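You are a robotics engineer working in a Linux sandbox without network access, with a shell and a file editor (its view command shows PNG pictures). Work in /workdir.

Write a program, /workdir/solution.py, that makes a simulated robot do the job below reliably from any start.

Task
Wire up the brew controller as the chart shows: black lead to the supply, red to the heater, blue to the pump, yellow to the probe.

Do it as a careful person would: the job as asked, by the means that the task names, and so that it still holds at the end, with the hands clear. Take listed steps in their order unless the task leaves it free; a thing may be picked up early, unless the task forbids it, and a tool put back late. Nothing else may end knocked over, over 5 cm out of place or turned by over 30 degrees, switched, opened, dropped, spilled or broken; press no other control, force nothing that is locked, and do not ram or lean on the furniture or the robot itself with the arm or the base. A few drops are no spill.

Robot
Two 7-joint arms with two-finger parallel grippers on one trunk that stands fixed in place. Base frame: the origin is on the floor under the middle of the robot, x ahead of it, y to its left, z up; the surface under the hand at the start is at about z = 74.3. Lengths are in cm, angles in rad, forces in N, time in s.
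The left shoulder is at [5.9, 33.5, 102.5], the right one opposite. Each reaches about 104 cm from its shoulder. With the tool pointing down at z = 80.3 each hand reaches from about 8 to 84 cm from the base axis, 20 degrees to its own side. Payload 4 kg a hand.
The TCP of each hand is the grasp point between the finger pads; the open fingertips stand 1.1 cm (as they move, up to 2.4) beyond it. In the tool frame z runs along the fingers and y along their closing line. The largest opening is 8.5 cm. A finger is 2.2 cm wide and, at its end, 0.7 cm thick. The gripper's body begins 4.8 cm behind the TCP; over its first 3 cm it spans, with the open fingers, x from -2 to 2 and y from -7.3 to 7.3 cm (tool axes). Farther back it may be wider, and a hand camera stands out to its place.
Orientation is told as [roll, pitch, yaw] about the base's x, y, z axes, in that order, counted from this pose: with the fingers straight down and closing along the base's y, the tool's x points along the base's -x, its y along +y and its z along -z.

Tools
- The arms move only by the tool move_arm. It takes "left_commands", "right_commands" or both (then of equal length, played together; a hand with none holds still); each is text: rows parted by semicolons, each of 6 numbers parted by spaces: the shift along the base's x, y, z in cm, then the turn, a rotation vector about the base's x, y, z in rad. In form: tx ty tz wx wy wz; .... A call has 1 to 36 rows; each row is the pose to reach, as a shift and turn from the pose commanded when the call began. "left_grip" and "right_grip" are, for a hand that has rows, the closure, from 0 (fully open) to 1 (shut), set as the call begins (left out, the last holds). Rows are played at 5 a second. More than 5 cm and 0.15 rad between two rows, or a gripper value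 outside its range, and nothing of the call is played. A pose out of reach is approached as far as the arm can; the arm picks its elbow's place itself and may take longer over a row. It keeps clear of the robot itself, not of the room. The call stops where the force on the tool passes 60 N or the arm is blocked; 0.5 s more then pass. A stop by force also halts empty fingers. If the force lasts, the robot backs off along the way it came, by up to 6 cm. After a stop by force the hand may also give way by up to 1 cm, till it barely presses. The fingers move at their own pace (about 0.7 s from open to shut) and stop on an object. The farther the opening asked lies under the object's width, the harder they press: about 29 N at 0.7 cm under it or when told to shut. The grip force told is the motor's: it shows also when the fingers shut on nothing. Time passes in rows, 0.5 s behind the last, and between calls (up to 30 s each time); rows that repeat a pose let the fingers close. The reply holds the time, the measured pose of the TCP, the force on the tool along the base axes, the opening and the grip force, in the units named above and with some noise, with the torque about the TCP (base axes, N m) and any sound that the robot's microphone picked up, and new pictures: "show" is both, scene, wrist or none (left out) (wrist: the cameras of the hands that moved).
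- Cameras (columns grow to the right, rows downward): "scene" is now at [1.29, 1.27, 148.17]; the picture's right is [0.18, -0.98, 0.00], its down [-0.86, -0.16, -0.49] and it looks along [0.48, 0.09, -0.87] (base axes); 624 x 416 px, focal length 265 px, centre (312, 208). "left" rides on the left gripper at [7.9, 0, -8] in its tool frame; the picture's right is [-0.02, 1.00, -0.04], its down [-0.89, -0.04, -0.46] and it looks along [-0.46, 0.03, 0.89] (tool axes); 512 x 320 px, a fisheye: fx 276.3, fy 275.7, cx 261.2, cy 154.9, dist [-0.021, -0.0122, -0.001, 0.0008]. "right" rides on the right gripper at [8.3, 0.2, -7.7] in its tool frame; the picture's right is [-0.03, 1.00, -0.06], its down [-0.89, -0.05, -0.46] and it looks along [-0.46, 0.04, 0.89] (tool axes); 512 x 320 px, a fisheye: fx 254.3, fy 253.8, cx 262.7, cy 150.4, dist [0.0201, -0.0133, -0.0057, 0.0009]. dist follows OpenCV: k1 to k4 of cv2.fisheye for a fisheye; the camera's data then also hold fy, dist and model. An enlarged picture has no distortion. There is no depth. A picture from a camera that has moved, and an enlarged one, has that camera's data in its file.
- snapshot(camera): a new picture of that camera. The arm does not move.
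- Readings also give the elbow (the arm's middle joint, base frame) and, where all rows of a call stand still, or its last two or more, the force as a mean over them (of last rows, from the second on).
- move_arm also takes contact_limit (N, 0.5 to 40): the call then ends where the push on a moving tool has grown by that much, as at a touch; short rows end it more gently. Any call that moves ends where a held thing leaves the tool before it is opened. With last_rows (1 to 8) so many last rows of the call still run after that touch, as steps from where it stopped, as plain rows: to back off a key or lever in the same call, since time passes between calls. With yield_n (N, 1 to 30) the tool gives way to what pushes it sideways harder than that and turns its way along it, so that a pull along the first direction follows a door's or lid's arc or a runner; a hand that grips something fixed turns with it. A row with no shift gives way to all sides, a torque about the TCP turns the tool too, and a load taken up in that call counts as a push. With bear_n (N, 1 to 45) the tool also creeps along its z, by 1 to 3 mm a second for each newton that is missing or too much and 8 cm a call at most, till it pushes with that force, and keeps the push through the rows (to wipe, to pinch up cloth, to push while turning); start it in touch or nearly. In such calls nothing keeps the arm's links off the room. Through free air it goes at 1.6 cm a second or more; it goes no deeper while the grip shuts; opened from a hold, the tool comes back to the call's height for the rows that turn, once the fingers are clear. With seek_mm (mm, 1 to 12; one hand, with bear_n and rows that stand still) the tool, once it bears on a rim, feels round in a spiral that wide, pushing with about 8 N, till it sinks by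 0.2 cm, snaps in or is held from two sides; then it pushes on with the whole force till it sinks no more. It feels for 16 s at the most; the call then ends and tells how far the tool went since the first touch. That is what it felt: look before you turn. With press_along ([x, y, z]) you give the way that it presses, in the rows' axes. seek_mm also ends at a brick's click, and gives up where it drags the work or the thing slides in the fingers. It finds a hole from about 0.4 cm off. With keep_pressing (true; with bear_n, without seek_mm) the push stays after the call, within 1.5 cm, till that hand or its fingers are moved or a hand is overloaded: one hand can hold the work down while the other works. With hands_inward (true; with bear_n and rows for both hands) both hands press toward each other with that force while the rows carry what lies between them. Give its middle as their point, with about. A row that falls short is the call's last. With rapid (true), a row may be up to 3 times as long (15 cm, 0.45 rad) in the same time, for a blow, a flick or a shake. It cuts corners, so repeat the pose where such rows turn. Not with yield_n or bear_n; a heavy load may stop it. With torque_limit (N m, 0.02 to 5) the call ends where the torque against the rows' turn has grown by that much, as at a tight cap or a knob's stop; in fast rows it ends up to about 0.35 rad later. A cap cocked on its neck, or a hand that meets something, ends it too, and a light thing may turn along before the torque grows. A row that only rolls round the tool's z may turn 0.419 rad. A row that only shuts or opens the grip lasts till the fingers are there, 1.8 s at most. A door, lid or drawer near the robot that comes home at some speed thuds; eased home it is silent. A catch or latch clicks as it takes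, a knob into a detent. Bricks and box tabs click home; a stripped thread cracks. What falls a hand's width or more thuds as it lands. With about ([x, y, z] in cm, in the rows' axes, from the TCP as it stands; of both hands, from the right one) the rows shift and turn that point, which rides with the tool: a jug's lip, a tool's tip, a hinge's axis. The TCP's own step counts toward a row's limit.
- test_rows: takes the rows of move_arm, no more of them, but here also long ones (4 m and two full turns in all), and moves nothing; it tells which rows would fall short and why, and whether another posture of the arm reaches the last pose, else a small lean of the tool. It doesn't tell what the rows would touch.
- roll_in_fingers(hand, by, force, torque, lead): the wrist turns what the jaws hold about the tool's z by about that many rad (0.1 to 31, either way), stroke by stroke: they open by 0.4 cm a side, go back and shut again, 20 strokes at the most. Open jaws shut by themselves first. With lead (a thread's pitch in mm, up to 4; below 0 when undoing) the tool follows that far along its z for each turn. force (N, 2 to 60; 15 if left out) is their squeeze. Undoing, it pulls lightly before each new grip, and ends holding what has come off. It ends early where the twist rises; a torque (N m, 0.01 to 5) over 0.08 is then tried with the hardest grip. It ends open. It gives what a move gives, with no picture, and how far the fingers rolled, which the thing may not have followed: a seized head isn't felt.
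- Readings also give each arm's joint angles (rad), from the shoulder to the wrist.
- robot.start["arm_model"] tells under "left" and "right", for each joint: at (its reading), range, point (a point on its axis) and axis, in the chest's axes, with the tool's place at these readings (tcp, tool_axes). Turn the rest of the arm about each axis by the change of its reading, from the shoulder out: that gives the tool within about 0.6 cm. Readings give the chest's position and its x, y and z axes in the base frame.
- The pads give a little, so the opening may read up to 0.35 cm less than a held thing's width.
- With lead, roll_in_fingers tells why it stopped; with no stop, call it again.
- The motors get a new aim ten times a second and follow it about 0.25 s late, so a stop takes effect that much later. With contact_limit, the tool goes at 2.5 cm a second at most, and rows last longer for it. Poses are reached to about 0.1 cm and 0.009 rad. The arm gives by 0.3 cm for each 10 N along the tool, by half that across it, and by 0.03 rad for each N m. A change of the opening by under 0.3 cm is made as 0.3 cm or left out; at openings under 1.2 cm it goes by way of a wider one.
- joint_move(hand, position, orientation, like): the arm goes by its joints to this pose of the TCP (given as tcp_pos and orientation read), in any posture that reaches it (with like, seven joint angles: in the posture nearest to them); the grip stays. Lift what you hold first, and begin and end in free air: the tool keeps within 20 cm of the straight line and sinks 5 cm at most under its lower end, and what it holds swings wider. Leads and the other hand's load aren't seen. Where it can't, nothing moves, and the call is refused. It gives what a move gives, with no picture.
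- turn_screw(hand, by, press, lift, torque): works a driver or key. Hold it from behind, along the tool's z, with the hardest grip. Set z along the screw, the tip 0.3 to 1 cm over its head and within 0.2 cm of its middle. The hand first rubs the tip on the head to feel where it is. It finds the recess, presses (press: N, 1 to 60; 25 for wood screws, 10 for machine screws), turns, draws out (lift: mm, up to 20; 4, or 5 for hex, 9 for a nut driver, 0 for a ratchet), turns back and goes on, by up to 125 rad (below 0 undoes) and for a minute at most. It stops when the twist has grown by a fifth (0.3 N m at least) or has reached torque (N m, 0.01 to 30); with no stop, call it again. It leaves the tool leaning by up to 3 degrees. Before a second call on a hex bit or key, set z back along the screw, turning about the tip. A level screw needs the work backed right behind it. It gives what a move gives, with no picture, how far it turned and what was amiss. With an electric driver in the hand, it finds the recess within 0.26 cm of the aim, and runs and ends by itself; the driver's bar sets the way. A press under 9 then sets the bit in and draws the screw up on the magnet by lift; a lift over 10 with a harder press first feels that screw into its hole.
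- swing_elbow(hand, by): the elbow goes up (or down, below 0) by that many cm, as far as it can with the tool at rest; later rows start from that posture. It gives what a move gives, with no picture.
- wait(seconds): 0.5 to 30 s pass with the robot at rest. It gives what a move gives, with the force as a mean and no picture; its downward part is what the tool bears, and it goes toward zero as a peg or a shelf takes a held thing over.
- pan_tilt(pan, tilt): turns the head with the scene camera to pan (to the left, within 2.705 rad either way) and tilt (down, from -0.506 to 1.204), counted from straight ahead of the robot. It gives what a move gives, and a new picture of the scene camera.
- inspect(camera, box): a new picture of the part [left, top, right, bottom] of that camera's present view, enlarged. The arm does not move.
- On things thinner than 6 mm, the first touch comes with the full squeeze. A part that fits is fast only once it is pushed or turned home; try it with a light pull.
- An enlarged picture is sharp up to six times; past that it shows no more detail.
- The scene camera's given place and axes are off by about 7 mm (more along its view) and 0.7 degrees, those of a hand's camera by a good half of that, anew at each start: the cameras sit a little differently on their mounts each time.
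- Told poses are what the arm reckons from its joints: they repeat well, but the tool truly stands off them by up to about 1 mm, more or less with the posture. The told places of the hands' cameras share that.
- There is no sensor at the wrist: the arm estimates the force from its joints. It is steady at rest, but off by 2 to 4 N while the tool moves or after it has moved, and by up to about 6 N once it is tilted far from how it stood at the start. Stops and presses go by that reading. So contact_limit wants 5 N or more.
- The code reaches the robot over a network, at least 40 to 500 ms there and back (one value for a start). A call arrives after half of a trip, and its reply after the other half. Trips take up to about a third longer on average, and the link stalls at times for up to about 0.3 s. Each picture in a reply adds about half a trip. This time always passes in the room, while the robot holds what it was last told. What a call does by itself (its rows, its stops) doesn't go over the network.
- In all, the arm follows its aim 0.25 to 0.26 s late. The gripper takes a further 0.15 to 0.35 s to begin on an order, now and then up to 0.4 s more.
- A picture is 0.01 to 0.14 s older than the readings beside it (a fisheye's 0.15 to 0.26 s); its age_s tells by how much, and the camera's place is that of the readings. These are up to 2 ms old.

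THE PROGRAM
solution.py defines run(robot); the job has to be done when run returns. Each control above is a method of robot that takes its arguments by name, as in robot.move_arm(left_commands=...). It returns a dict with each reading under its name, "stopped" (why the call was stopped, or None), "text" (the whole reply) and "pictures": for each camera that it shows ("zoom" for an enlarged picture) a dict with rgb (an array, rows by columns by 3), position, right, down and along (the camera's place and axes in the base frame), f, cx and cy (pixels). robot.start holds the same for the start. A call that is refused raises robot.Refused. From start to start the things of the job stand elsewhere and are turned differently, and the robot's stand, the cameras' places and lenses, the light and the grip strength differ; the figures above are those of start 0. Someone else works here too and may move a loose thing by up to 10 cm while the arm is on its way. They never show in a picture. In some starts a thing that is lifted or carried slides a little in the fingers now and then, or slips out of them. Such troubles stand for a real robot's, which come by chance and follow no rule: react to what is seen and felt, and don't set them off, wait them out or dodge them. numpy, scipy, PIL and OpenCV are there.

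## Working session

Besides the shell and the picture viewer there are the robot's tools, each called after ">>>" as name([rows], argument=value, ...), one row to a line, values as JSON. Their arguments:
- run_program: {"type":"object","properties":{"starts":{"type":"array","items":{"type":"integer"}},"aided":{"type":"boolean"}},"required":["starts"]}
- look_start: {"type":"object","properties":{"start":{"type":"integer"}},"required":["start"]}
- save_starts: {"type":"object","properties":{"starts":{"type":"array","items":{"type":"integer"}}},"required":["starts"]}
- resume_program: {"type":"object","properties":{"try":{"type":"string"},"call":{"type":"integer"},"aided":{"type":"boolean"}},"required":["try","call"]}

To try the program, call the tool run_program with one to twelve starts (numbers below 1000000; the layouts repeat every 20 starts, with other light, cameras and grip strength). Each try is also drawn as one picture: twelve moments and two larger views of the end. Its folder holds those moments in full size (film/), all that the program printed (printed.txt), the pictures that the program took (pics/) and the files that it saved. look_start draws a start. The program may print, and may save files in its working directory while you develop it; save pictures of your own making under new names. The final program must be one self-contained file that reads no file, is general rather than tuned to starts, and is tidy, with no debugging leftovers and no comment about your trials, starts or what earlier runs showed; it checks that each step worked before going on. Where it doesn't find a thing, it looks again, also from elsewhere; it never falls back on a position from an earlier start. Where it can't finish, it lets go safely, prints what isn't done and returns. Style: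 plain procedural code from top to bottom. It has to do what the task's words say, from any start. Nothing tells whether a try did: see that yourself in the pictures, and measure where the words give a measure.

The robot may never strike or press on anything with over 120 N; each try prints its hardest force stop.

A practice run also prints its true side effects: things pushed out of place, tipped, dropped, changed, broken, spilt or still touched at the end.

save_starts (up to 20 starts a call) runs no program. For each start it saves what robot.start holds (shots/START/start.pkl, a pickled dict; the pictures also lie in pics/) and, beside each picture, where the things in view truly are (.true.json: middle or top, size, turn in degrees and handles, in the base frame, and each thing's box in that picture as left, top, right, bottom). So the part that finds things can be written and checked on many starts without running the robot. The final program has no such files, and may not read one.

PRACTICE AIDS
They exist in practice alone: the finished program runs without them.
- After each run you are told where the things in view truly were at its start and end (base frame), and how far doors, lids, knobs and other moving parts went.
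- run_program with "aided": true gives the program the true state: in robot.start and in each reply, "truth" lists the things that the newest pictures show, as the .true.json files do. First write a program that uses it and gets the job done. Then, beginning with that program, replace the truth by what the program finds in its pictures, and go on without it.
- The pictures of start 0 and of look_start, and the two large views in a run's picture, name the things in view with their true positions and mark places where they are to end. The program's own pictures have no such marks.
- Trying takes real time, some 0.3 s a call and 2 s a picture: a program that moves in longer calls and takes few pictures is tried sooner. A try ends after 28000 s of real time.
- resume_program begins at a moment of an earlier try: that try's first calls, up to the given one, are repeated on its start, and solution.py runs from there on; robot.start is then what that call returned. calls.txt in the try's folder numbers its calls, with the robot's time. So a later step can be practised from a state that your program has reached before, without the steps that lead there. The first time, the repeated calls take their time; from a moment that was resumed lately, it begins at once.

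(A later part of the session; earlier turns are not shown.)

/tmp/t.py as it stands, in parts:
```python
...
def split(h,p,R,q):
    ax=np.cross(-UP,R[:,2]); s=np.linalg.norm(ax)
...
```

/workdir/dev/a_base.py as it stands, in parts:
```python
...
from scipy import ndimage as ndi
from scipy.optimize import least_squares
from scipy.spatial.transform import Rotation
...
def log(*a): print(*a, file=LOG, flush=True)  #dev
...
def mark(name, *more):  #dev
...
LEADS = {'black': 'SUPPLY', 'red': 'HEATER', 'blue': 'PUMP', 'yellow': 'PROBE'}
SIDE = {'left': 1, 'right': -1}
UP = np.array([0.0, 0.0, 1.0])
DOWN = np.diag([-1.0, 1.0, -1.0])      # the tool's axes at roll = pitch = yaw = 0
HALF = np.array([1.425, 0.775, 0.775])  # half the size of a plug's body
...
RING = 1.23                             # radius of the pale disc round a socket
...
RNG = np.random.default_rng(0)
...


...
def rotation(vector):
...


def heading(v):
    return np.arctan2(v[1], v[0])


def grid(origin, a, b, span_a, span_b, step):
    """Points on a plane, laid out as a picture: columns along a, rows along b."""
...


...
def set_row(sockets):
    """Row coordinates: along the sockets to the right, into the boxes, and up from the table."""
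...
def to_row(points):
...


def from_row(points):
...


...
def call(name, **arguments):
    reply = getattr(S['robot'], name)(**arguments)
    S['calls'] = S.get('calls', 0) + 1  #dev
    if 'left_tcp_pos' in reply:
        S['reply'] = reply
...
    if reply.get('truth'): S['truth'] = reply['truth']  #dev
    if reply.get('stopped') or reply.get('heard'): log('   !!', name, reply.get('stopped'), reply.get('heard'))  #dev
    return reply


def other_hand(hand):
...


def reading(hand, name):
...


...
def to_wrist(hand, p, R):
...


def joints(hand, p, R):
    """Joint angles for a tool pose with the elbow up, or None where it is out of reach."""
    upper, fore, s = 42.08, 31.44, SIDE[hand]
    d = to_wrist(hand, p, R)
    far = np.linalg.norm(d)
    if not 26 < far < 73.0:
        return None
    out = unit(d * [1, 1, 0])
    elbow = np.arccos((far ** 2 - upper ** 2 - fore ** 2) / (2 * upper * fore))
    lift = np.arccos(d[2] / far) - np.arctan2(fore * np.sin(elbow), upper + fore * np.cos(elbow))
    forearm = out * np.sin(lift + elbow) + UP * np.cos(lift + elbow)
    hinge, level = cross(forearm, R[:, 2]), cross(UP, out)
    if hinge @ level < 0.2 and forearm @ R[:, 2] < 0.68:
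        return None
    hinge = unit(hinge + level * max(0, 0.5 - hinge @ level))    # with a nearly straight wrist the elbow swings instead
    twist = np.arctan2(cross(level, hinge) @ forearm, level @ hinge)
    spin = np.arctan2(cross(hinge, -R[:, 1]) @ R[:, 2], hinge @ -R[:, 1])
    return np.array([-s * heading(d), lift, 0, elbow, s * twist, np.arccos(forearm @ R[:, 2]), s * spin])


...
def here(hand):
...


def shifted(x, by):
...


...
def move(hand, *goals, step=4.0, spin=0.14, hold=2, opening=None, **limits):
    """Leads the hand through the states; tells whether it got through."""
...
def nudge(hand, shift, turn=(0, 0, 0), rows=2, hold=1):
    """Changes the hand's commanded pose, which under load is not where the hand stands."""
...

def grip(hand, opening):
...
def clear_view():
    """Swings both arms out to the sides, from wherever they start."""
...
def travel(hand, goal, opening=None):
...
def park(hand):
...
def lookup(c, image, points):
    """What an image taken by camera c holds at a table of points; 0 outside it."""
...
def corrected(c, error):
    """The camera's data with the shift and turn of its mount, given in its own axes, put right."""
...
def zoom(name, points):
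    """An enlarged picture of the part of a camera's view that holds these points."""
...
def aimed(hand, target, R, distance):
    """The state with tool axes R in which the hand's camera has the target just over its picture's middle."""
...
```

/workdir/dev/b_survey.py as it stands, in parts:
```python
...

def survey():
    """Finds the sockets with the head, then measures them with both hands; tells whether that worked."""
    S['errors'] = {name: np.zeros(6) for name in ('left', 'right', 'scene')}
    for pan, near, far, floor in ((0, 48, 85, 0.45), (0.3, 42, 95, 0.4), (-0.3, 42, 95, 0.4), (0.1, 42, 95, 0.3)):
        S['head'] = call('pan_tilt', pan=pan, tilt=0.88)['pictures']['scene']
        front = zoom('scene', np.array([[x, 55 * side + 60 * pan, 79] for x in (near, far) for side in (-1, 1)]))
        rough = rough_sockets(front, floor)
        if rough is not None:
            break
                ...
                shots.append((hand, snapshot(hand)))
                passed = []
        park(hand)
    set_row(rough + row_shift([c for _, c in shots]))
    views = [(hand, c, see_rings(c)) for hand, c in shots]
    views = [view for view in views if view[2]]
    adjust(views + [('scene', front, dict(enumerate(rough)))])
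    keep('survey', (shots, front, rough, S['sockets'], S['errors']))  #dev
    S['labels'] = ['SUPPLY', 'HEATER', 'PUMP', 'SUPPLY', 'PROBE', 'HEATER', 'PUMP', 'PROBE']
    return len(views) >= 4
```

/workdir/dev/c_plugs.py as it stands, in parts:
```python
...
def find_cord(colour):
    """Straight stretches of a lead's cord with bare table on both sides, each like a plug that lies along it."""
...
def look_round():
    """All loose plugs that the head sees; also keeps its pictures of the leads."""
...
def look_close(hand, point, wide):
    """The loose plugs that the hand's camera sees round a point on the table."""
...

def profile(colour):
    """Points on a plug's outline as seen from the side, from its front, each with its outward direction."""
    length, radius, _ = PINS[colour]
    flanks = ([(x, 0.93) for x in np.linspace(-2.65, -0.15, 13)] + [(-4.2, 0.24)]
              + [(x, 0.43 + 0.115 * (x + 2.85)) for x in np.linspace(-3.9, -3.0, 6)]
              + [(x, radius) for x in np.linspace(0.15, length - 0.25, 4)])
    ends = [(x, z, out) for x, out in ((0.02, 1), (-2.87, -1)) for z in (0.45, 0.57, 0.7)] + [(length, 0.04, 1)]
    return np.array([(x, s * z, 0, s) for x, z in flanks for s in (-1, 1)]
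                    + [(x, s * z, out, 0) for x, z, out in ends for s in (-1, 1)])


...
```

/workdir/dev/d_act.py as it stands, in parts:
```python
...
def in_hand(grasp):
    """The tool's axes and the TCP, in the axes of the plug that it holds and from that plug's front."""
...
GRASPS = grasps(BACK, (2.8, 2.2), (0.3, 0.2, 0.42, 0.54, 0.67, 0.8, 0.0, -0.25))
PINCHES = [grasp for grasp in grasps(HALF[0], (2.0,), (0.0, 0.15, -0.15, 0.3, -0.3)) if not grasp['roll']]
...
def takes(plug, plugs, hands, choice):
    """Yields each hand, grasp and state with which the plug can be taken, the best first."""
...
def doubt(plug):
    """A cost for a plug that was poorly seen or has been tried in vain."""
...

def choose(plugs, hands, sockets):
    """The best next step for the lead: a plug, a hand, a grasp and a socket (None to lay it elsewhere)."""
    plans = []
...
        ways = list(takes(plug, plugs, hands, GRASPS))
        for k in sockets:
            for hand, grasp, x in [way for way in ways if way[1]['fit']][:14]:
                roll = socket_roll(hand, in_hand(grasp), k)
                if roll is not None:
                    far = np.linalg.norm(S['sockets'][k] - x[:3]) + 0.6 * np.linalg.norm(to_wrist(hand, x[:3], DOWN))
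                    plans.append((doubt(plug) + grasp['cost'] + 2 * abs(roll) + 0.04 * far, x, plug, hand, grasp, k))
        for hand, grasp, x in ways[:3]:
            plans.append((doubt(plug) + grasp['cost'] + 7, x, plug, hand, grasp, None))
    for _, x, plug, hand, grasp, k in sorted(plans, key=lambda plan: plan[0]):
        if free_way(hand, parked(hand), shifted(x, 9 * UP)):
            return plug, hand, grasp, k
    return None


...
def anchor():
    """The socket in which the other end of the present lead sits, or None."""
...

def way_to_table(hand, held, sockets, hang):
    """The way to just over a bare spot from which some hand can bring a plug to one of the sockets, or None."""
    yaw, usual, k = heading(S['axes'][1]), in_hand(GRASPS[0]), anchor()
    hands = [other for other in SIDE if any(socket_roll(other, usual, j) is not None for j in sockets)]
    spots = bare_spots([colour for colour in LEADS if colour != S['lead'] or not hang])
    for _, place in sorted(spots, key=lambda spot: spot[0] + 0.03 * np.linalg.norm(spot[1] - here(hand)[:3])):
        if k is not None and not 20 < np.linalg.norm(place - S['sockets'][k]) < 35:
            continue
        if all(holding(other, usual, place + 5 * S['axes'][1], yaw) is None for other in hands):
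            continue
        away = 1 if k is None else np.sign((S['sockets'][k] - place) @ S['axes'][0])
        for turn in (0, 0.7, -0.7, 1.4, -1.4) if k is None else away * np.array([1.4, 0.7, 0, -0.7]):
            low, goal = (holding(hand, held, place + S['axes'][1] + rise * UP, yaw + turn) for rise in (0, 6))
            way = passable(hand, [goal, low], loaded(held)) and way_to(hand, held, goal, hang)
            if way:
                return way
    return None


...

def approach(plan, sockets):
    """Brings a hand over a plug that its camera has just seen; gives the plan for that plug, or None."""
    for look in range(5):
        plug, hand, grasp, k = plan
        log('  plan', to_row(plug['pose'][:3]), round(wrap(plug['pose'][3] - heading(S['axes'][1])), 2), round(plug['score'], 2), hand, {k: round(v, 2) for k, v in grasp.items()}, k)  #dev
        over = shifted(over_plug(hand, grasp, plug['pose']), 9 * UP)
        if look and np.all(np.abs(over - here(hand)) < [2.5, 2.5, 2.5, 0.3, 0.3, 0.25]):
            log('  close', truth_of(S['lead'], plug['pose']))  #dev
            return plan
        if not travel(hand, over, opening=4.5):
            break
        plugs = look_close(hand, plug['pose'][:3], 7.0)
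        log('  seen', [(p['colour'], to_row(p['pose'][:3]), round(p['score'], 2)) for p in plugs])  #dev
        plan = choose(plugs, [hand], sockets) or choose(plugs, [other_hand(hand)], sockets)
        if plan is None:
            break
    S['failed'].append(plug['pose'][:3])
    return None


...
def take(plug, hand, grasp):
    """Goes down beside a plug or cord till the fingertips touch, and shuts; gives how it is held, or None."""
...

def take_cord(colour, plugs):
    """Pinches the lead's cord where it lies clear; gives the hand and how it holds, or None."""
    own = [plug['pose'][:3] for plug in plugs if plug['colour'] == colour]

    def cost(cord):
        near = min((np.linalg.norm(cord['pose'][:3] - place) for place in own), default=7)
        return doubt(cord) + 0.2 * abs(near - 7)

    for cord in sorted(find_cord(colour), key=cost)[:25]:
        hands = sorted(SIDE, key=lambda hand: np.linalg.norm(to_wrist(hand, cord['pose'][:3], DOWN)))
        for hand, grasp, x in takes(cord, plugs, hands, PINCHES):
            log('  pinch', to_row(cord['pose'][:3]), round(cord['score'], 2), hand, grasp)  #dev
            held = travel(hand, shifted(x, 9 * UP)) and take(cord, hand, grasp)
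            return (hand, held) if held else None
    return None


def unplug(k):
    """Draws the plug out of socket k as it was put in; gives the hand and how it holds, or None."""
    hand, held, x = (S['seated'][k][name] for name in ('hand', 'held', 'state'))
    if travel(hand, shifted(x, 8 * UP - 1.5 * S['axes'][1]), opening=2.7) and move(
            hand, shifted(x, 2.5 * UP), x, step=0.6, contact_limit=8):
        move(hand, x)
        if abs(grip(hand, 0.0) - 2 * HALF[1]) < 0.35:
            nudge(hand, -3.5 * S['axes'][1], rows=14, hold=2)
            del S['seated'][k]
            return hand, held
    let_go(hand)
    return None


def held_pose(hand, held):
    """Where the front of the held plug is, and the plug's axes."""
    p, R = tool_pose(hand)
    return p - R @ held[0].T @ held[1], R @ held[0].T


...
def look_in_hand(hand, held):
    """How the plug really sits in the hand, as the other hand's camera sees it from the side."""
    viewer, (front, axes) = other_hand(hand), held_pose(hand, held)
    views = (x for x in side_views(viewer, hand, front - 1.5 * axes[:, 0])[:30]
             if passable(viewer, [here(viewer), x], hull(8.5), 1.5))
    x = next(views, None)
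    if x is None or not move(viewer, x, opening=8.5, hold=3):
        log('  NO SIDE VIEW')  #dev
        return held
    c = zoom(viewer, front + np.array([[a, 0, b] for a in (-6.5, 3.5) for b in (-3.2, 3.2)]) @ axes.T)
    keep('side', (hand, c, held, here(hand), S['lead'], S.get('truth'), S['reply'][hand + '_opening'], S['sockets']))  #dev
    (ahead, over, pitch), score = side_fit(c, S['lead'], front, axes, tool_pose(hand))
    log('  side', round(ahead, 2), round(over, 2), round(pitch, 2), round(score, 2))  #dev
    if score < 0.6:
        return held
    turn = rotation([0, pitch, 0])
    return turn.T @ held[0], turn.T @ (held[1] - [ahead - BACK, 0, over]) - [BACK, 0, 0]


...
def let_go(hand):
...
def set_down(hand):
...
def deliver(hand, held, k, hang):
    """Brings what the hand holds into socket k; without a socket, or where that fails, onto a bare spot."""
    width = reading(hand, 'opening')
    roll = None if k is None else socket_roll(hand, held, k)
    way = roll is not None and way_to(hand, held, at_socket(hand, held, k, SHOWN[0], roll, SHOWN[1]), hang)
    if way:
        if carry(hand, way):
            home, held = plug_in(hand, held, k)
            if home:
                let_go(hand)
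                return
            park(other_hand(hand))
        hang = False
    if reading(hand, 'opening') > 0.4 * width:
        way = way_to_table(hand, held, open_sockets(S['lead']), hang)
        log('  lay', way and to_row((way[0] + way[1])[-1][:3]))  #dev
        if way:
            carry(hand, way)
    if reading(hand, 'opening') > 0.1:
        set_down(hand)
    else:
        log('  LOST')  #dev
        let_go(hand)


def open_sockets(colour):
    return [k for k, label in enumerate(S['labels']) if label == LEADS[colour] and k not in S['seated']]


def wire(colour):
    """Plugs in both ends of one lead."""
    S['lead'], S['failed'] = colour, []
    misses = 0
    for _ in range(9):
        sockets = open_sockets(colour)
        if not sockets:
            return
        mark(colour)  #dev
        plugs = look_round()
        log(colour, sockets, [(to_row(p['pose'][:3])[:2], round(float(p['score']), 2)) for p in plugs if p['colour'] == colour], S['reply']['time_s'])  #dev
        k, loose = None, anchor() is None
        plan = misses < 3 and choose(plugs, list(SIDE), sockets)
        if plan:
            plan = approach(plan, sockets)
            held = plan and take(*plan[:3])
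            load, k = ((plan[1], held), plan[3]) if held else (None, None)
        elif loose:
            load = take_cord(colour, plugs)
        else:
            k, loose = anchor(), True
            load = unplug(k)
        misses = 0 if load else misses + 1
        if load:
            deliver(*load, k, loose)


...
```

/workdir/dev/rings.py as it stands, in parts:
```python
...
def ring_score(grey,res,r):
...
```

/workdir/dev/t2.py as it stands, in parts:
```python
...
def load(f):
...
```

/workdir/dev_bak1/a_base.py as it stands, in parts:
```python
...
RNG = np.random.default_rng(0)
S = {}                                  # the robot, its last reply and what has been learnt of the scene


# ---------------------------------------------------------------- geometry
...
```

```bash
cd /workdir && sed -i 's/if score < 0.6:$/if score < 0.42:/' dev/d_act.py && cat > dev/t22.py <<'E'
import glob
from PIL import Image
ims=[]
for run_ in sys.argv[1:]:
    rounds=sorted(glob.glob(run_+'/*_round.pkl')); marks=sorted(glob.glob(run_+'/mark_*.pkl'),key=lambda f:int(f.split('_')[-1][:-4]))
    for i,f in enumerate(rounds):
        S.update(pickle.load(open(marks[min(i,len(marks)-1)],'rb'))[0])
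        seated=list(S['seated']) if i<len(marks) else range(8)
        c=pickle.load(open(f,'rb'))[0]; right,inward,_=S['axes']
        out=''
        for k in range(8):
            r=ring_score(c,grid(S['sockets'][k],right,-UP,(-2.1,2.1),(-2.1,2.1),0.1),RING).max()
            out+=f" {'*' if k in seated else ' '}{r:.2f}"
        print(i,out)
        if i in (3,len(rounds)-1): ims.append(lookup(c,c['rgb'],grid(S['sockets'].mean(0),right,-UP,(-26,26),(-6,9),0.05)).astype(np.uint8))
Image.fromarray(np.vstack(ims)).save('view/m.png')
E
./rt dev/t22.py runs/027*
```

```text
0   0.93  0.92  0.94  0.95  0.92  0.95  0.92  0.93
1   0.93  0.92  0.94 *0.44  0.92  0.95  0.92  0.93
2  *0.50  0.92  0.94 *0.45  0.92  0.95  0.92  0.93
3  *0.51 *0.44  0.94 *0.44  0.92  0.95  0.92  0.93
4  *0.51 *0.47  0.94 *0.45  0.92  0.95  0.92  0.93
5  *0.50 *0.48  0.94 *0.45  0.92 *0.63  0.92  0.93
6  *0.51 *0.46 *0.66 *0.45  0.92 *0.63  0.92  0.93
7  *0.52 *0.47 *0.65 *0.45  0.92 *0.63 *0.42  0.93
8  *0.50 *0.47 *0.65 *0.45  0.92 *0.63 *0.42 *0.56
9  *0.51 *0.48 *0.66 *0.46 *0.67 *0.64 *0.42 *0.56
0   0.94  0.92  0.93  0.94  0.92  0.94  0.92  0.90
1   0.94  0.93  0.93 *0.47  0.92  0.94  0.92  0.90
2  *0.58  0.92  0.93 *0.47  0.92  0.94  0.92  0.90
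3  *0.58  0.92  0.93 *0.47  0.91  0.94  0.92  0.90
4  *0.58  0.92  0.93 *0.47  0.91  0.94  0.92  0.90
5  *0.58  0.92  0.93 *0.47  0.91  0.94  0.92  0.90
6  *0.58  0.92  0.93 *0.47  0.91  0.94  0.92  0.90
7  *0.57 *0.53  0.93 *0.47  0.92  0.94  0.92  0.90
8  *0.57 *0.53  0.93 *0.47  0.91 *0.66  0.92  0.90
9  *0.57 *0.53 *0.68 *0.47  0.92 *0.65  0.92  0.90
10  *0.57 *0.54 *0.68 *0.47  0.91 *0.65 *0.51  0.90
11  *0.57 *0.53 *0.68 *0.47  0.92 *0.65 *0.51 *0.55
12  *0.58 *0.53 *0.68 *0.48 *0.67 *0.65 *0.51 *0.54
```

View /workdir/view/m.png

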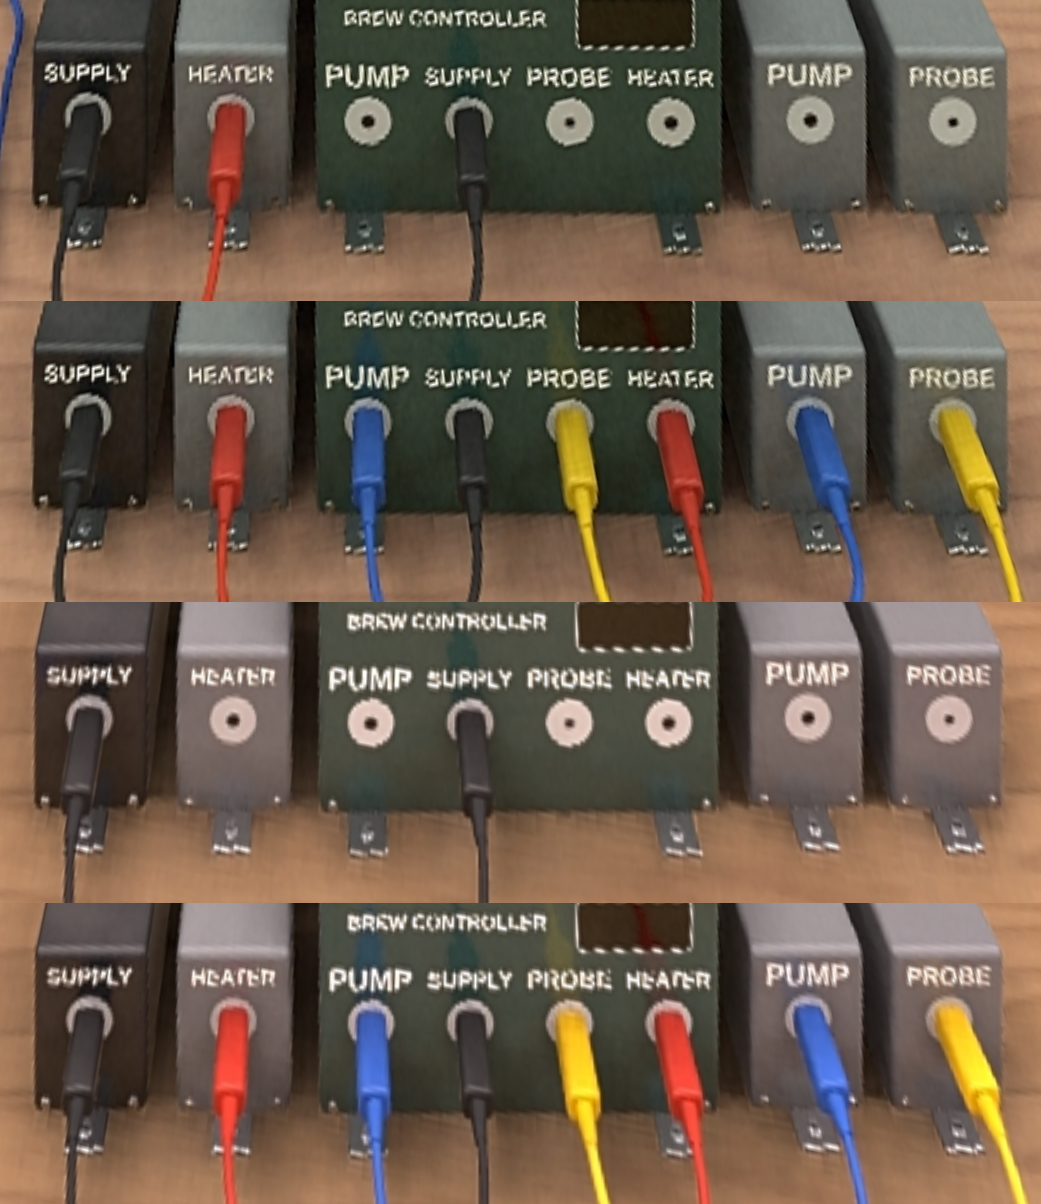

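```bash
cd /workdir && python3 - <<'E'
p='/workdir/dev/b_survey.py'; s=open(p).read()
s=s.replace('''def survey():''','''def word_score(image, word):
    """How well a word, drawn in some size near that of the labels, matches a part of the image."""
    drawn = np.zeros((80, 320), np.uint8)
    cv2.putText(drawn, word, (10, 60), cv2.FONT_HERSHEY_SIMPLEX, 2, 255, 6)
    x, y, w, h = cv2.boundingRect(drawn)
    sized = (np.pad(cv2.resize(np.float32(drawn[y:y + h, x:x + w]), (wide, high), interpolation=cv2.INTER_AREA), 2)
             for wide in range(76, 93, 2) for high in range(15, 24, 2))
    return max(cv2.matchTemplate(image, cv2.GaussianBlur(one, (0, 0), 1), cv2.TM_CCOEFF_NORMED).max() for one in sized)


def read_labels():
    """The word over each socket; every word stands once on the controller and once on a unit beside it."""
    words, scores = list(LEADS.values()), []
    planes = np.array([grid(socket, S['axes'][0], -UP, (-2.9, 2.9), (-3.4, -1.2), 0.05) for socket in S['sockets']])
    for half in (planes[:4], planes[4:]):
        c = zoom('scene', half)
        keep('labels', (c, half))  #dev
        scores += [[word_score(lookup(c, c['rgb'].mean(2), plane), word) for word in words] for plane in half]
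    S['dbg'] = np.array(scores)  #dev
    labels = np.empty(8, object)
    for group in ([2, 3, 4, 5], [0, 1, 6, 7]):
        labels[group] = [words[j] for j in linear_sum_assignment(-np.array(scores)[group])[1]]
    log('labels', *labels, np.diff(np.sort(scores, axis=1))[:, -1])  #dev
    return list(labels)


def survey():''')
s=s.replace("S['labels'] = ['SUPPLY', 'HEATER', 'PUMP', 'SUPPLY', 'PROBE', 'HEATER', 'PUMP', 'PROBE']","S['labels'] = read_labels()")
open(p,'w').write(s)
p='/workdir/dev/a_base.py'; s=open(p).read()
s=s.replace("import least_squares","import least_squares, linear_sum_assignment")
open(p,'w').write(s)
E
cat > dev/t23.py <<'E'
keep=lambda *a:None
T=['SUPPLY', 'HEATER', 'PUMP', 'SUPPLY', 'PROBE', 'HEATER', 'PUMP', 'PROBE']; W=list(LEADS.values()); print(cv2.__version__)
for L in range(20):
    D=pickle.load(open(f'data/{L}.pkl','rb')); set_row(np.array(D['sock']))
    c=corrected(D['row'],D['cal']['scene']); zoom=lambda n,p:c
    l=read_labels(); sc=S['dbg']; own=sc[range(8),[W.index(t) for t in T]].copy(); sc[range(8),[W.index(t) for t in T]]=0
    print(L,l==T,round(c['f']),own.mean().round(2),own-sc.max(1))
E
./rt dev/t23.py
```

```text
4.12.0
0 True 480 0.67 [0.32 0.25 0.4  0.34 0.12 0.1  0.42 0.16]
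1 True 480 0.68 [0.31 0.18 0.38 0.36 0.2  0.21 0.45 0.27]
2 True 479 0.66 [0.32 0.2  0.35 0.16 0.23 0.14 0.39 0.23]
3 True 479 0.66 [0.34 0.23 0.34 0.29 0.16 0.18 0.38 0.27]
4 True 480 0.65 [0.33 0.26 0.37 0.24 0.13 0.2  0.4  0.19]
5 True 479 0.63 [0.3  0.14 0.35 0.23 0.08 0.15 0.42 0.14]
6 True 479 0.64 [0.17 0.1  0.37 0.3  0.07 0.18 0.41 0.22]
7 True 479 0.66 [0.28 0.2  0.35 0.32 0.2  0.12 0.46 0.15]
8 True 480 0.61 [0.18 0.13 0.29 0.21 0.11 0.16 0.36 0.16]
9 True 479 0.64 [0.21 0.13 0.33 0.31 0.18 0.1  0.39 0.22]
10 False 480 0.23 [-0.1  -0.09  0.11 -0.1  -0.11 -0.03 -0.01 -0.04]
11 True 479 0.69 [0.41 0.28 0.43 0.34 0.21 0.2  0.45 0.03]
12 True 480 0.68 [0.32 0.21 0.41 0.31 0.19 0.13 0.46 0.22]
13 True 479 0.63 [0.34 0.18 0.41 0.19 0.12 0.18 0.31 0.14]
14 True 479 0.66 [0.32 0.18 0.37 0.31 0.21 0.12 0.42 0.12]
15 True 479 0.69 [0.39 0.18 0.36 0.32 0.11 0.2  0.42 0.24]
16 True 479 0.62 [0.22 0.17 0.27 0.28 0.11 0.13 0.42 0.22]
17 True 480 0.63 [0.28 0.24 0.34 0.29 0.11 0.12 0.42 0.2 ]
18 True 479 0.65 [0.31 0.18 0.4  0.36 0.14 0.24 0.41 0.13]
19 True 479 0.67 [0.33 0.17 0.38 0.34 0.19 0.17 0.45 0.21]
```

```bash
cd /workdir && cat > dev/t24.py <<'E'
from PIL import Image
ims=[]
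for L in (10,11):
    D=pickle.load(open(f'data/{L}.pkl','rb')); set_row(np.array(D['sock'])); print(D['cal']['scene'])
    c=corrected(D['row'],D['cal']['scene']); ims.append(lookup(c,c['rgb'],grid(S['sockets'].mean(0),S['axes'][0],-UP,(-26,26),(-4,4),0.06)).astype(np.uint8))
Image.fromarray(np.vstack(ims)).save('view/m.png')
print(pickle.load(open('runs/027_start10/000_survey.pkl','rb'))[4]['scene'])
E
./rt dev/t24.py
```

```text
[-0. -0.  0. -0. -0. -0.]
[-0.11 -0.11 -0.01 -0.    0.   -0.  ]
[-0.4  -0.06  0.05 -0.    0.02 -0.01]
```

View /workdir/view/m.png

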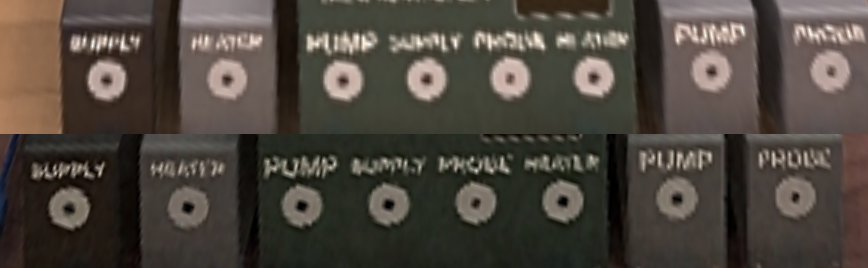

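```bash
cd /workdir && python3 - <<'E'
p='/workdir/dev/d_act.py'; s=open(p).read()
s=s.replace('''    plans = []
    for plug in sorted((plug for plug in plugs if plug['colour'] == S['lead'] and doubt(plug) < 5.9), key=doubt)[:3]:
''','''    plans = []
    for plug in likely(plugs):
''').replace("def choose(plugs, hands, sockets):",'''def likely(plugs):
    """Those of the plugs seen that are likeliest to be the present lead's loose ones."""
    own = [plug for plug in plugs if plug['colour'] == S['lead'] and doubt(plug) < 5.9]
    return sorted(own, key=doubt)[:len(open_sockets(S['lead']))]


def choose(plugs, hands):''').replace('''        for k in sockets:
            for hand, grasp, x in [way''','''        for k in open_sockets(S['lead']):
            for hand, grasp, x in [way''')
s=s.replace("def approach(plan, sockets):","def approach(plan):").replace("choose(plugs, [hand], sockets) or choose(plugs, [other_hand(hand)], sockets)","choose(plugs, [hand]) or choose(plugs, [other_hand(hand)])")
s=s.replace("def way_to_table(hand, held, sockets, hang):","def way_to_table(hand, held, hang):").replace("can bring a plug to one of the sockets, or None","can bring a plug to its socket, or None")
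s=s.replace("    yaw, usual, k = heading(S['axes'][1]), in_hand(GRASPS[0]), anchor()\n","    yaw, usual, k, sockets = heading(S['axes'][1]), in_hand(GRASPS[0]), anchor(), open_sockets(S['lead'])\n")
s=s.replace("way_to_table(hand, held, open_sockets(S['lead']), hang)","way_to_table(hand, held, hang)")
s=s.replace("def take_cord(colour, plugs):","def take_cord(plugs):").replace("own = [plug['pose'][:3] for plug in plugs if plug['colour'] == colour]","own = [plug['pose'][:3] for plug in plugs if plug['colour'] == S['lead']][:2]").replace("sorted(find_cord(colour), key=cost)","sorted(find_cord(S['lead']), key=cost)")
s=s.replace('''        hands = sorted(SIDE, key=lambda hand: np.linalg.norm(to_wrist(hand, cord['pose'][:3], DOWN)))
        for hand, grasp, x in takes(cord, plugs, hands, PINCHES):''','''        for hand, grasp, x in takes(cord, plugs, nearer_first(cord['pose'][:3]), PINCHES):''')
a=s.index('def unplug('); b=s.index('def held_pose(')
s=s[:a]+'''def regrip(k):
    """Takes hold of the plug in socket k as it was held when it went in; tells whether that worked."""
    hand, x = S['seated'][k]['hand'], S['seated'][k]['state']
    if travel(hand, shifted(x, 8 * UP - 1.5 * S['axes'][1]), opening=2.7):
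        if (move(hand, shifted(x, 2.5 * UP), x, step=0.6, contact_limit=8) and move(hand, x)
                and abs(grip(hand, 0.0) - 2 * HALF[1]) < 0.35):
            return True
        let_go(hand)
    return False


def unplug(k):
    """Draws the plug out of socket k; gives the hand and how it holds, or None."""
    if not regrip(k):
        return None
    seat = S['seated'].pop(k)
    nudge(seat['hand'], -3.5 * S['axes'][1], rows=14, hold=2)
    S['popped'] = False
    return seat['hand'], seat['held']


def press_again(k):
    """Pushes a plug that may have been tugged loose firmly into its socket."""
    hand, inward = S['seated'][k]['hand'], S['axes'][1]
    if regrip(k):
        start = here(hand)
        nudge(hand, 1.7 * inward, rows=8, hold=2)
        nudge(hand, (here(hand) - start)[:3] - 1.7 * inward, rows=4)
        let_go(hand)


'''+s[b:]
a=s.index('def open_sockets(')
s=s[:a]+'''# ---------------------------------------------------------------- the job

def check_seats():
    """Takes note of plugs that the head's picture shows to be out again; after a pop, presses the rest home."""
    c = S['overview'][0][0]
    empty = [k for k in S['seated'] if ring_score(
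        c, grid(S['sockets'][k], S['axes'][0], -UP, (-2.1, 2.1), (-2.1, 2.1), 0.1), RING).max() > 0.8]
    if empty or S['popped']: log('  SEATS', empty, S['popped'])  #dev
    for k in empty:
        del S['seated'][k]
    if S['popped'] and not empty:
        for k in S['seated']:
            press_again(k)
    S['popped'] = False
    return not empty


def advance(plugs):
    """Takes the present lead a step further: plugs in one end, or lays the lead out so that it can be taken."""
    if not likely(plugs) and S['misses'] < 2:
        plugs = search(S['lead']) or plugs
    plan = S['misses'] < 3 and choose(plugs, list(SIDE))
    k, loose = None, anchor() is None
    if plan:
        plan = approach(plan)
        held = plan and take(*plan[:3])
        load, k = ((plan[1], held), plan[3]) if held else (None, None)
    elif loose:
        load = take_cord(plugs)
    else:
        load, k, loose = *(lambda k: (unplug(k), k))(anchor()), True
    S['misses'] = 0 if load else S['misses'] + 1
    if load:
        deliver(*load, k, loose)


def wire():
    """Works through the leads in the chart's order, looking at the whole table before each step."""
    tries = dict.fromkeys(LEADS, 0)
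    while True:
        mark('round')  #dev
        plugs = look_round()
        if not check_seats():
            continue
        colour = next((colour for colour in LEADS if open_sockets(colour) and tries[colour] < 15), None)
        if colour is None:
            return
        if colour != S.get('lead'):
            S.update(lead=colour, failed=[], misses=0)
        tries[colour] += 1
        log(colour, open_sockets(colour), [(to_row(p['pose'][:3])[:2], round(float(p['score']), 2)) for p in plugs if p['colour'] == colour], S['reply']['time_s'])  #dev
        try:
            advance(plugs)
        except S['robot'].Refused as why:
            print(f'A move for the {colour} lead was refused: {why}')
            for hand in SIDE:
                if reading(hand, 'opening') < 1.9:
                    set_down(hand)


def run(robot):
    S.clear()
    S.update(robot=robot, start=robot.start, reply=robot.start, seated={}, popped=False)
    clear_view()
    if not (survey() or survey()):
        print('Not done: the sockets were not found, so no lead is plugged in.')
        return
    wire()
    for hand in SIDE:
        park(hand)
    for colour, name in LEADS.items():
        if open_sockets(colour):
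            print(f'Not done: the {colour} lead does not join the controller and the {name.lower()}.')
    log('END', sorted(S['seated']), S['reply']['time_s'])  #dev
'''
s=s.replace('''        load, k, loose = *(lambda k: (unplug(k), k))(anchor()), True
''','''        k, loose = anchor(), True
        load = unplug(k)
''')
open(p,'w').write(s)

p='/workdir/dev/a_base.py'; s=open(p).read()
s=s.replace("    S['heard'] += str(reply.get('heard') or '')\n","    S['popped'] |= 'pop' in str(reply.get('heard'))\n")
s=s.replace("S = {'seated': {}, 'heard': ''}         # the robot, its last reply and what has been learnt of the scene\n","S = {}                                  # the robot, its last reply and what has been learnt of the scene\nS.update(seated={}, popped=False)  #dev\n")
s=s.replace('''def joints(hand''','''def nearer_first(place):
    return sorted(SIDE, key=lambda hand: np.linalg.norm(to_wrist(hand, place, DOWN)))


def joints(hand''')
open(p,'w').write(s)

p='/workdir/dev/b_survey.py'; s=open(p).read()
s+='''

def open_sockets(colour):
    return [k for k, label in enumerate(S['labels']) if label == LEADS[colour] and k not in S['seated']]
'''
open(p,'w').write(s)
p='/workdir/dev/c_plugs.py'; s=open(p).read()
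s=s.replace('''def profile(colour):''','''def search(colour):
    """Goes over the table with the hands' cameras; gives the plugs in the first view that holds one of this colour."""
    for e, n in ((-34, 11), (-38, -8), (-12, -10), (12, -10), (38, -8), (34, 11)):
        place = from_row([e, n, HALF[2]])
        for hand in nearer_first(place):
            x = aimed(hand, place, rotation(UP * heading(-e * S['axes'][0])) @ DOWN, 32)
            if x is not None and travel(hand, x, opening=8.5):
                plugs = look_close(hand, place, 15)
                log('  search', e, n, hand, [(p['colour'], to_row(p['pose'][:3]), round(p['score'], 2)) for p in plugs])  #dev
                if any(plug['colour'] == colour and plug['score'] > 0.7 for plug in plugs):
                    return plugs
                break
    return []


def profile(colour):''')
open(p,'w').write(s)
E
python3 - <<'E'
s=open('/workdir/lg').read()
s=s.replace("    if not l.startswith(' ') and not l.startswith('END')","    if '-v' not in sys.argv:\n        l=re.sub(r'^(  (touch|width)[^[]*)\\[.*',r'\\1',l); l=re.sub(r'\\([-\\d,]*;[^)]*\\)','',l); l=re.sub(r'close err .* tilt','T',l); l=l.replace(' o2.8 f1 t0.3 r0 ',' ').replace('poke ','')\n    if l.startswith('labels'): continue\n    if not l.startswith(' ') and not l.startswith('END')")
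open('/workdir/lg','w').write(s)
E
./build
```

```text
1413 solution.py
```

>>> run_program(starts=[112,105,118,111,103,114], aided=true)

```text
start 112: the program crashed; ended at 78 s after 31 calls; force stops 0; side effects: none; picture: runs/028_start112/film.png
truly, at the start (base frame, cm): black lead middle [80.6, -3.0, 74.7]; black plug middle [68.7, 2.0, 75.2], turned -96.0 degrees; black plug middle [67.2, -3.6, 75.2], turned -118.0 degrees; red lead middle [47.7, 76.7, 74.7]; red plug middle [61.2, 75.0, 75.2], turned -104.0 degrees; red plug middle [58.9, 70.9, 75.2], turned -114.0 degrees; blue lead middle [62.4, 61.1, 74.7]; blue plug middle [48.7, 60.6, 75.2], turned -82.0 degrees; blue plug middle [50.8, 56.6, 75.2], turned -90.0 degrees; yellow lead middle [74.9, -10.7, 74.8]; yellow plug middle [82.4, -1.0, 75.2], turned -68.0 degrees; yellow plug middle [90.0, -7.7, 75.2], turned -69.0 degrees
truly, at the end (base frame, cm): black lead middle [80.6, -3.0, 74.7]; black plug middle [68.7, 2.0, 75.2], turned -96.0 degrees; black plug middle [67.2, -3.6, 75.2], turned -118.0 degrees; red lead middle [47.7, 76.7, 74.7]; red plug middle [61.2, 75.0, 75.2], turned -104.0 degrees; red plug middle [58.9, 70.9, 75.2], turned -114.0 degrees; blue lead middle [62.4, 61.1, 74.7]; blue plug middle [48.7, 60.6, 75.2], turned -82.0 degrees; blue plug middle [50.8, 56.6, 75.2], turned -90.0 degrees; yellow lead middle [74.9, -10.7, 74.8]; yellow plug middle [82.4, -1.0, 75.2], turned -68.0 degrees; yellow plug middle [90.0, -7.7, 75.2], turned -69.0 degrees
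Traceback (most recent call last):
  File "solution.py", line 1404, in run
    if not (survey() or survey()):
            ~~~~~~^^
  File "solution.py", line 584, in survey
    park(hand)
    ~~~~^^^^^^
  File "solution.py", line 342, in park
    set_posture(hand)
    ~~~~~~~~~~~^^^^^^
  File "solution.py", line 295, in set_posture
    call('joint_move', hand=hand, position=x[:3].tolist(), like=joints(hand, x[:3], R).tolist(),
    ~~~~^^^^^^^^^^^^^^^^^^^^^^^^^^^^^^^^^^^^^^^^^^^^^^^^^^^^^^^^^^^^^^^^^^^^^^^^^^^^^^^^^^^^^^^^
  File "solution.py", line 119, in call
    reply = getattr(S['robot'], name)(**arguments)
Refused: it found no way there; nothing moved

start 105: the program crashed; ended at 93 s after 31 calls; force stops 0; side effects: none; picture: runs/028_start105/film.png
truly, at the start (base frame, cm): black lead middle [85.3, -28.8, 74.3]; black plug middle [71.3, -25.6, 74.8], turned -75.0 degrees; black plug middle [74.1, -35.4, 74.8], turned -63.0 degrees; red lead middle [56.9, 51.9, 74.4]; red plug middle [63.8, 42.3, 74.9], turned -150.0 degrees; red plug middle [67.5, 43.7, 74.8], turned -153.0 degrees; blue lead middle [65.8, 34.6, 74.4]; blue plug middle [50.8, 36.6, 74.8], turned -78.0 degrees; blue plug middle [57.8, 23.9, 74.8], turned -76.0 degrees; yellow lead middle [73.9, -47.0, 74.4]; yellow plug middle [87.9, -44.8, 74.8], turned -85.0 degrees; yellow plug middle [86.2, -48.9, 74.8], turned -81.0 degrees
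truly, at the end (base frame, cm): black lead middle [85.3, -28.8, 74.3]; black plug middle [71.3, -25.6, 74.8], turned -75.0 degrees; black plug middle [74.1, -35.4, 74.8], turned -63.0 degrees; red lead middle [56.9, 51.9, 74.4]; red plug middle [63.8, 42.3, 74.9], turned -150.0 degrees; red plug middle [67.5, 43.7, 74.8], turned -153.0 degrees; blue lead middle [65.8, 34.6, 74.4]; blue plug middle [50.8, 36.6, 74.8], turned -78.0 degrees; blue plug middle [57.8, 23.9, 74.8], turned -76.0 degrees; yellow lead middle [73.9, -47.0, 74.4]; yellow plug middle [87.9, -44.8, 74.8], turned -85.0 degrees; yellow plug middle [86.2, -48.9, 74.8], turned -81.0 degrees
Traceback (most recent call last):
  File "solution.py", line 1404, in run
    if not (survey() or survey()):
            ~~~~~~^^
  File "solution.py", line 584, in survey
    park(hand)
    ~~~~^^^^^^
  File "solution.py", line 342, in park
    set_posture(hand)
    ~~~~~~~~~~~^^^^^^
  File "solution.py", line 295, in set_posture
    call('joint_move', hand=hand, position=x[:3].tolist(), like=joints(hand, x[:3], R).tolist(),
    ~~~~^^^^^^^^^^^^^^^^^^^^^^^^^^^^^^^^^^^^^^^^^^^^^^^^^^^^^^^^^^^^^^^^^^^^^^^^^^^^^^^^^^^^^^^^
  File "solution.py", line 119, in call
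    reply = getattr(S['robot'], name)(**arguments)
Refused: it found no way there; nothing moved

start 118: the program ran to its end; ended at 969 s after 368 calls; force stops 0; side effects: none; picture: runs/028_start118/film.png
truly, at the start (base frame, cm): black lead middle [61.8, 1.5, 80.0]; black plug middle [56.3, -4.2, 75.6], turned -25.0 degrees; black plug middle [55.8, -8.5, 75.6], turned -26.0 degrees; red lead middle [66.3, 49.1, 75.0]; red plug middle [78.3, 53.8, 75.5], turned -64.0 degrees; red plug middle [76.9, 49.1, 75.6], turned -22.0 degrees; blue lead middle [80.5, 36.7, 75.1]; blue plug middle [66.5, 38.0, 75.5], turned -94.0 degrees; blue plug middle [69.4, 39.4, 75.5], turned -85.0 degrees; yellow lead middle [83.0, -28.7, 75.0]; yellow plug middle [83.6, -16.1, 75.5], turned -11.0 degrees; yellow plug middle [90.7, -16.3, 75.5], turned -26.0 degrees
truly, at the end (base frame, cm): black lead middle [57.2, 19.2, 78.0]; black plug middle [65.2, 10.8, 79.6], turned 93.0 degrees; black plug middle [64.2, 29.6, 79.7], turned 97.0 degrees; red lead middle [55.5, 11.0, 77.5]; red plug middle [65.8, 0.4, 79.7], turned -87.0 degrees; red plug middle [64.5, 22.6, 79.7], turned -86.0 degrees; blue lead middle [55.9, 3.7, 78.6]; blue plug middle [64.9, 15.9, 79.7], turned 94.0 degrees; blue plug middle [66.2, -6.3, 79.7], turned 82.0 degrees; yellow lead middle [55.8, -4.3, 77.7]; yellow plug middle [65.7, 5.6, 79.6], turned 130.0 degrees; yellow plug middle [66.8, -13.2, 79.7], turned -88.0 degrees

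start 111: the program ran to its end; ended at 877 s after 338 calls; force stops 0; side effects: none; picture: runs/028_start111/film.png
truly, at the start (base frame, cm): black lead middle [70.9, -14.8, 74.2]; black plug middle [59.4, -8.2, 74.7], turned -111.0 degrees; black plug middle [59.1, -10.1, 74.7], turned -114.0 degrees; red lead middle [35.5, 47.6, 74.2]; red plug middle [32.7, 60.9, 74.7], turned 6.0 degrees; red plug middle [44.3, 57.4, 74.7], turned -81.0 degrees; blue lead middle [61.6, 52.8, 74.2]; blue plug middle [50.0, 49.3, 74.7], turned -45.0 degrees; blue plug middle [50.1, 44.8, 74.7], turned -64.0 degrees; yellow lead middle [69.0, -33.3, 74.2]; yellow plug middle [73.5, -21.7, 74.7], turned -39.0 degrees; yellow plug middle [79.4, -23.4, 74.7], turned -58.0 degrees; wiring chart middle [82.8, 24.7, 97.7], turned -76.0 degrees
truly, at the end (base frame, cm): black lead middle [40.0, 24.4, 77.2]; black plug middle [48.0, 38.0, 78.8], turned 105.0 degrees; black plug middle [52.6, 19.7, 78.8], turned 82.0 degrees; red lead middle [44.1, 17.1, 76.7]; red plug middle [55.2, 9.7, 78.8], turned 104.0 degrees; red plug middle [49.7, 31.2, 78.8], turned -75.0 degrees; blue lead middle [44.7, 11.6, 76.4]; blue plug middle [51.3, 24.7, 78.8], turned 105.0 degrees; blue plug middle [56.9, 3.2, 78.8], turned 103.0 degrees; yellow lead middle [46.5, 2.7, 76.5]; yellow plug middle [58.8, -3.6, 78.8], turned -76.0 degrees; yellow plug middle [54.1, 14.8, 78.8], turned -76.0 degrees

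start 103: the program ran to its end; ended at 758 s after 300 calls; force stops 0; side effects: none; picture: runs/028_start103/film.png
truly, at the start (base frame, cm): black lead middle [59.6, -39.5, 74.1]; black plug middle [50.4, -31.2, 74.6], turned -97.0 degrees; black plug middle [46.1, -37.4, 74.6], turned -91.0 degrees; red lead middle [63.1, 35.7, 74.2]; red plug middle [75.7, 41.5, 74.6], turned -74.0 degrees; red plug middle [75.6, 36.6, 74.6], turned -71.0 degrees; blue lead middle [58.2, 27.2, 74.2]; blue plug middle [46.6, 22.1, 74.6], turned -53.0 degrees; blue plug middle [48.2, 17.7, 74.6], turned -55.0 degrees; yellow lead middle [39.7, -45.1, 73.5]; yellow plug middle [53.5, -44.9, 74.6], turned -111.0 degrees; yellow plug middle [50.1, -55.4, 74.6], turned -113.0 degrees
truly, at the end (base frame, cm): black lead middle [47.3, 9.4, 75.9]; black plug middle [57.2, -0.9, 78.6], turned 90.0 degrees; black plug middle [56.8, 18.0, 78.7], turned 91.0 degrees; red lead middle [47.7, -0.5, 76.1]; red plug middle [57.4, -11.1, 78.7], turned -89.0 degrees; red plug middle [57.0, 10.8, 78.7], turned -88.0 degrees; blue lead middle [47.6, -7.1, 76.4]; blue plug middle [57.1, 4.0, 78.7], turned 92.0 degrees; blue plug middle [57.7, -18.0, 78.6], turned 91.0 degrees; yellow lead middle [47.3, -15.8, 76.3]; yellow plug middle [58.0, -25.0, 78.7], turned -89.0 degrees; yellow plug middle [57.5, -6.0, 78.6], turned -89.0 degrees

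start 114: the program ran to its end; ended at 921 s after 332 calls; force stops 0; side effects: none; picture: runs/028_start114/film.png
truly, at the start (base frame, cm): black lead middle [76.8, -31.9, 73.9]; black plug middle [62.3, -31.6, 74.4], turned -85.0 degrees; black plug middle [65.7, -36.2, 74.4], turned -90.0 degrees; red lead middle [64.3, 50.4, 73.9]; red plug middle [76.1, 43.2, 74.4], turned -133.0 degrees; red plug middle [73.2, 42.1, 74.4], turned -115.0 degrees; blue lead middle [60.6, 25.7, 73.9]; blue plug middle [49.8, 26.5, 74.4], turned -112.0 degrees; blue plug middle [48.9, 18.4, 74.4], turned -99.0 degrees; yellow lead middle [73.9, -56.6, 73.9]; yellow plug middle [78.5, -43.3, 74.4], turned -28.0 degrees; yellow plug middle [86.7, -50.5, 74.4], turned -57.0 degrees
truly, at the end (base frame, cm): black lead middle [48.1, 7.8, 75.9]; black plug middle [57.5, 18.1, 78.5], turned 96.0 degrees; black plug middle [59.0, -0.7, 78.5], turned 94.0 degrees; red lead middle [49.2, -0.7, 76.1]; red plug middle [59.9, -10.9, 78.5], turned -86.0 degrees; red plug middle [58.1, 11.1, 78.5], turned -84.0 degrees; blue lead middle [50.1, -7.1, 76.6]; blue plug middle [58.6, 4.4, 78.5], turned 96.0 degrees; blue plug middle [60.6, -17.7, 78.5], turned 94.0 degrees; yellow lead middle [50.0, -16.1, 76.3]; yellow plug middle [61.4, -24.6, 78.5], turned -86.0 degrees; yellow plug middle [59.7, -5.8, 78.5], turned -85.0 degrees
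```

```bash
cd /workdir; for s in 112 105; do tail -9 runs/028_start$s/log.txt | cut -c1-250 | sed -E 's/ +/ /g'; tail -4 runs/028_start$s/calls.txt | cut -c1-200; done; grep -h labels runs/028*/log.txt
```

```text
 left to [ -7.98 -11.08 14.47] [ 0.2 -0.73 4.17] err [-0.05 0.06 0.06 0. 0. -0. ] F [ 0.1 -1.8 3.1] open 8.53 t 38.5
 left to [-13.13 -7.34 17.45] [ 0.13 -0.48 5.67] err [-0.04 -0.04 0.04 -0.01 0.01 0. ] F [-0.5 -2.1 1.3] open 8.53 t 42.1
 left to [-44.84 -21.76 31.85] [0. 0. 4.04] err [ 0.05 -0.02 -0.07 -0.01 -0. 0. ] F [-1.2 -2.4 1.3] open 8.53 t 46.4
 right to [20.64 -6.42 18.11] [ 0.13 -0.48 1.17] err [-0.01 0.03 0.01 -0. 0. 0. ] F [-1. 2.5 -0.3] open 8.53 t 54.2
 right to [ 6.79 -12.68 12.52] [ 0.26 -0.91 2.67] err [-0.03 -0.03 0.08 -0. 0. -0. ] F [-1.3 0.5 -0.2] open 8.53 t 58.2
 right to [ 8.63 -12.56 12.69] [ 0.26 -0.91 4.17] err [ 0.03 -0.01 -0.03 0.01 0. 0.01] F [-2.1 1.4 -1.8] open 8.53 t 62.1
 right to [ 8.54 -6.28 18.23] [ 0.13 -0.48 5.67] err [ 0.01 -0.04 -0.05 -0. 0. -0.01] F [-1.1 1.7 -1. ] open 8.53 t 66.2
 right to [ 7.05 -3.95 19.1 ] [ 0.09 -0.34 6.86] err [ 0.02 0.07 0.01 -0. 0. 0. ] F [0. 1.6 0.3] open 8.53 t 69.4
 right to [ 82.28 -57.32 31.85] [0. 0. 2.24] err [-0.03 -0.1 0.05 -0. 0. 0. ] F [-0.6 1.4 -2.3] open 8.53 t 78.2
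27 69.4 s move_arm
28 69.5 s snapshot
29 74.7 s move_arm
30 78.2 s move_arm
 left to [ -5.08 -12.71 13.31] [ 0.08 -0.95 3.98] err [-0.02 -0.01 0.01 0.01 0. 0. ] F [0.4 1.7 1. ] open 8.53 t 49.2
 left to [-20.83 -3.55 19.84] [ 0.03 -0.4 5.48] err [ 0.02 -0.02 0.04 0. -0. 0. ] F [-0.1 1.4 0.5] open 8.53 t 54.1
 left to [-69.2 -30.91 31.85] [0. 0. 4.04] err [-0.06 -0.01 -0.01 -0. 0. -0. ] F [-0.6 0.3 0.9] open 8.53 t 58.8
 right to [13.72 -7.43 17.52] [ 0.04 -0.5 0.98] err [ 0.01 0. -0.02 -0. 0. -0. ] F [1.7 0.3 1.4] open 8.53 t 65.9
 right to [ 8.12 -12.43 12.74] [ 0.08 -0.95 2.48] err [-0.04 -0.01 0.02 -0. -0. -0. ] F [2.5 0.6 1.5] open 8.53 t 70.5
 right to [ 8.55 -11.76 13.68] [ 0.08 -0.95 3.98] err [ 0.02 0.01 0.03 -0. -0. 0. ] F [ 1.4 -0.5 2. ] open 8.53 t 74.9
 right to [ 7.42 -6.3 18.16] [ 0.04 -0.5 5.48] err [ 0.05 -0.06 -0.02 -0. -0. 0. ] F [0.1 0. 2. ] open 8.53 t 79.5
 right to [-3.43 -5.04 18.67] [ 0.03 -0.35 6.67] err [-0.08 0.08 -0.08 -0. 0. -0. ] F [ 0.7 -1.5 2. ] open 8.53 t 83.3
 right to [ 62.33 -42. 31.85] [0. 0. 2.24] err [-0.03 -0.06 0.04 0. -0. -0. ] F [-0.3 -1. 2.2] open 8.53 t 92.7
27 83.3 s move_arm
28 83.6 s snapshot
29 89.3 s move_arm
30 92.7 s move_arm
labels SUPPLY HEATER PUMP SUPPLY PROBE HEATER PUMP PROBE [0.55 0.38 0.48 0.54 0.45 0.4  0.49 0.44]
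labels SUPPLY HEATER PUMP SUPPLY PROBE HEATER PUMP PROBE [0.5  0.38 0.47 0.5  0.44 0.38 0.49 0.42]
labels SUPPLY HEATER PUMP SUPPLY PROBE HEATER PUMP PROBE [0.49 0.39 0.47 0.47 0.42 0.39 0.47 0.41]
labels SUPPLY HEATER PUMP SUPPLY PROBE HEATER PUMP PROBE [0.48 0.37 0.5  0.47 0.38 0.29 0.48 0.43]
```

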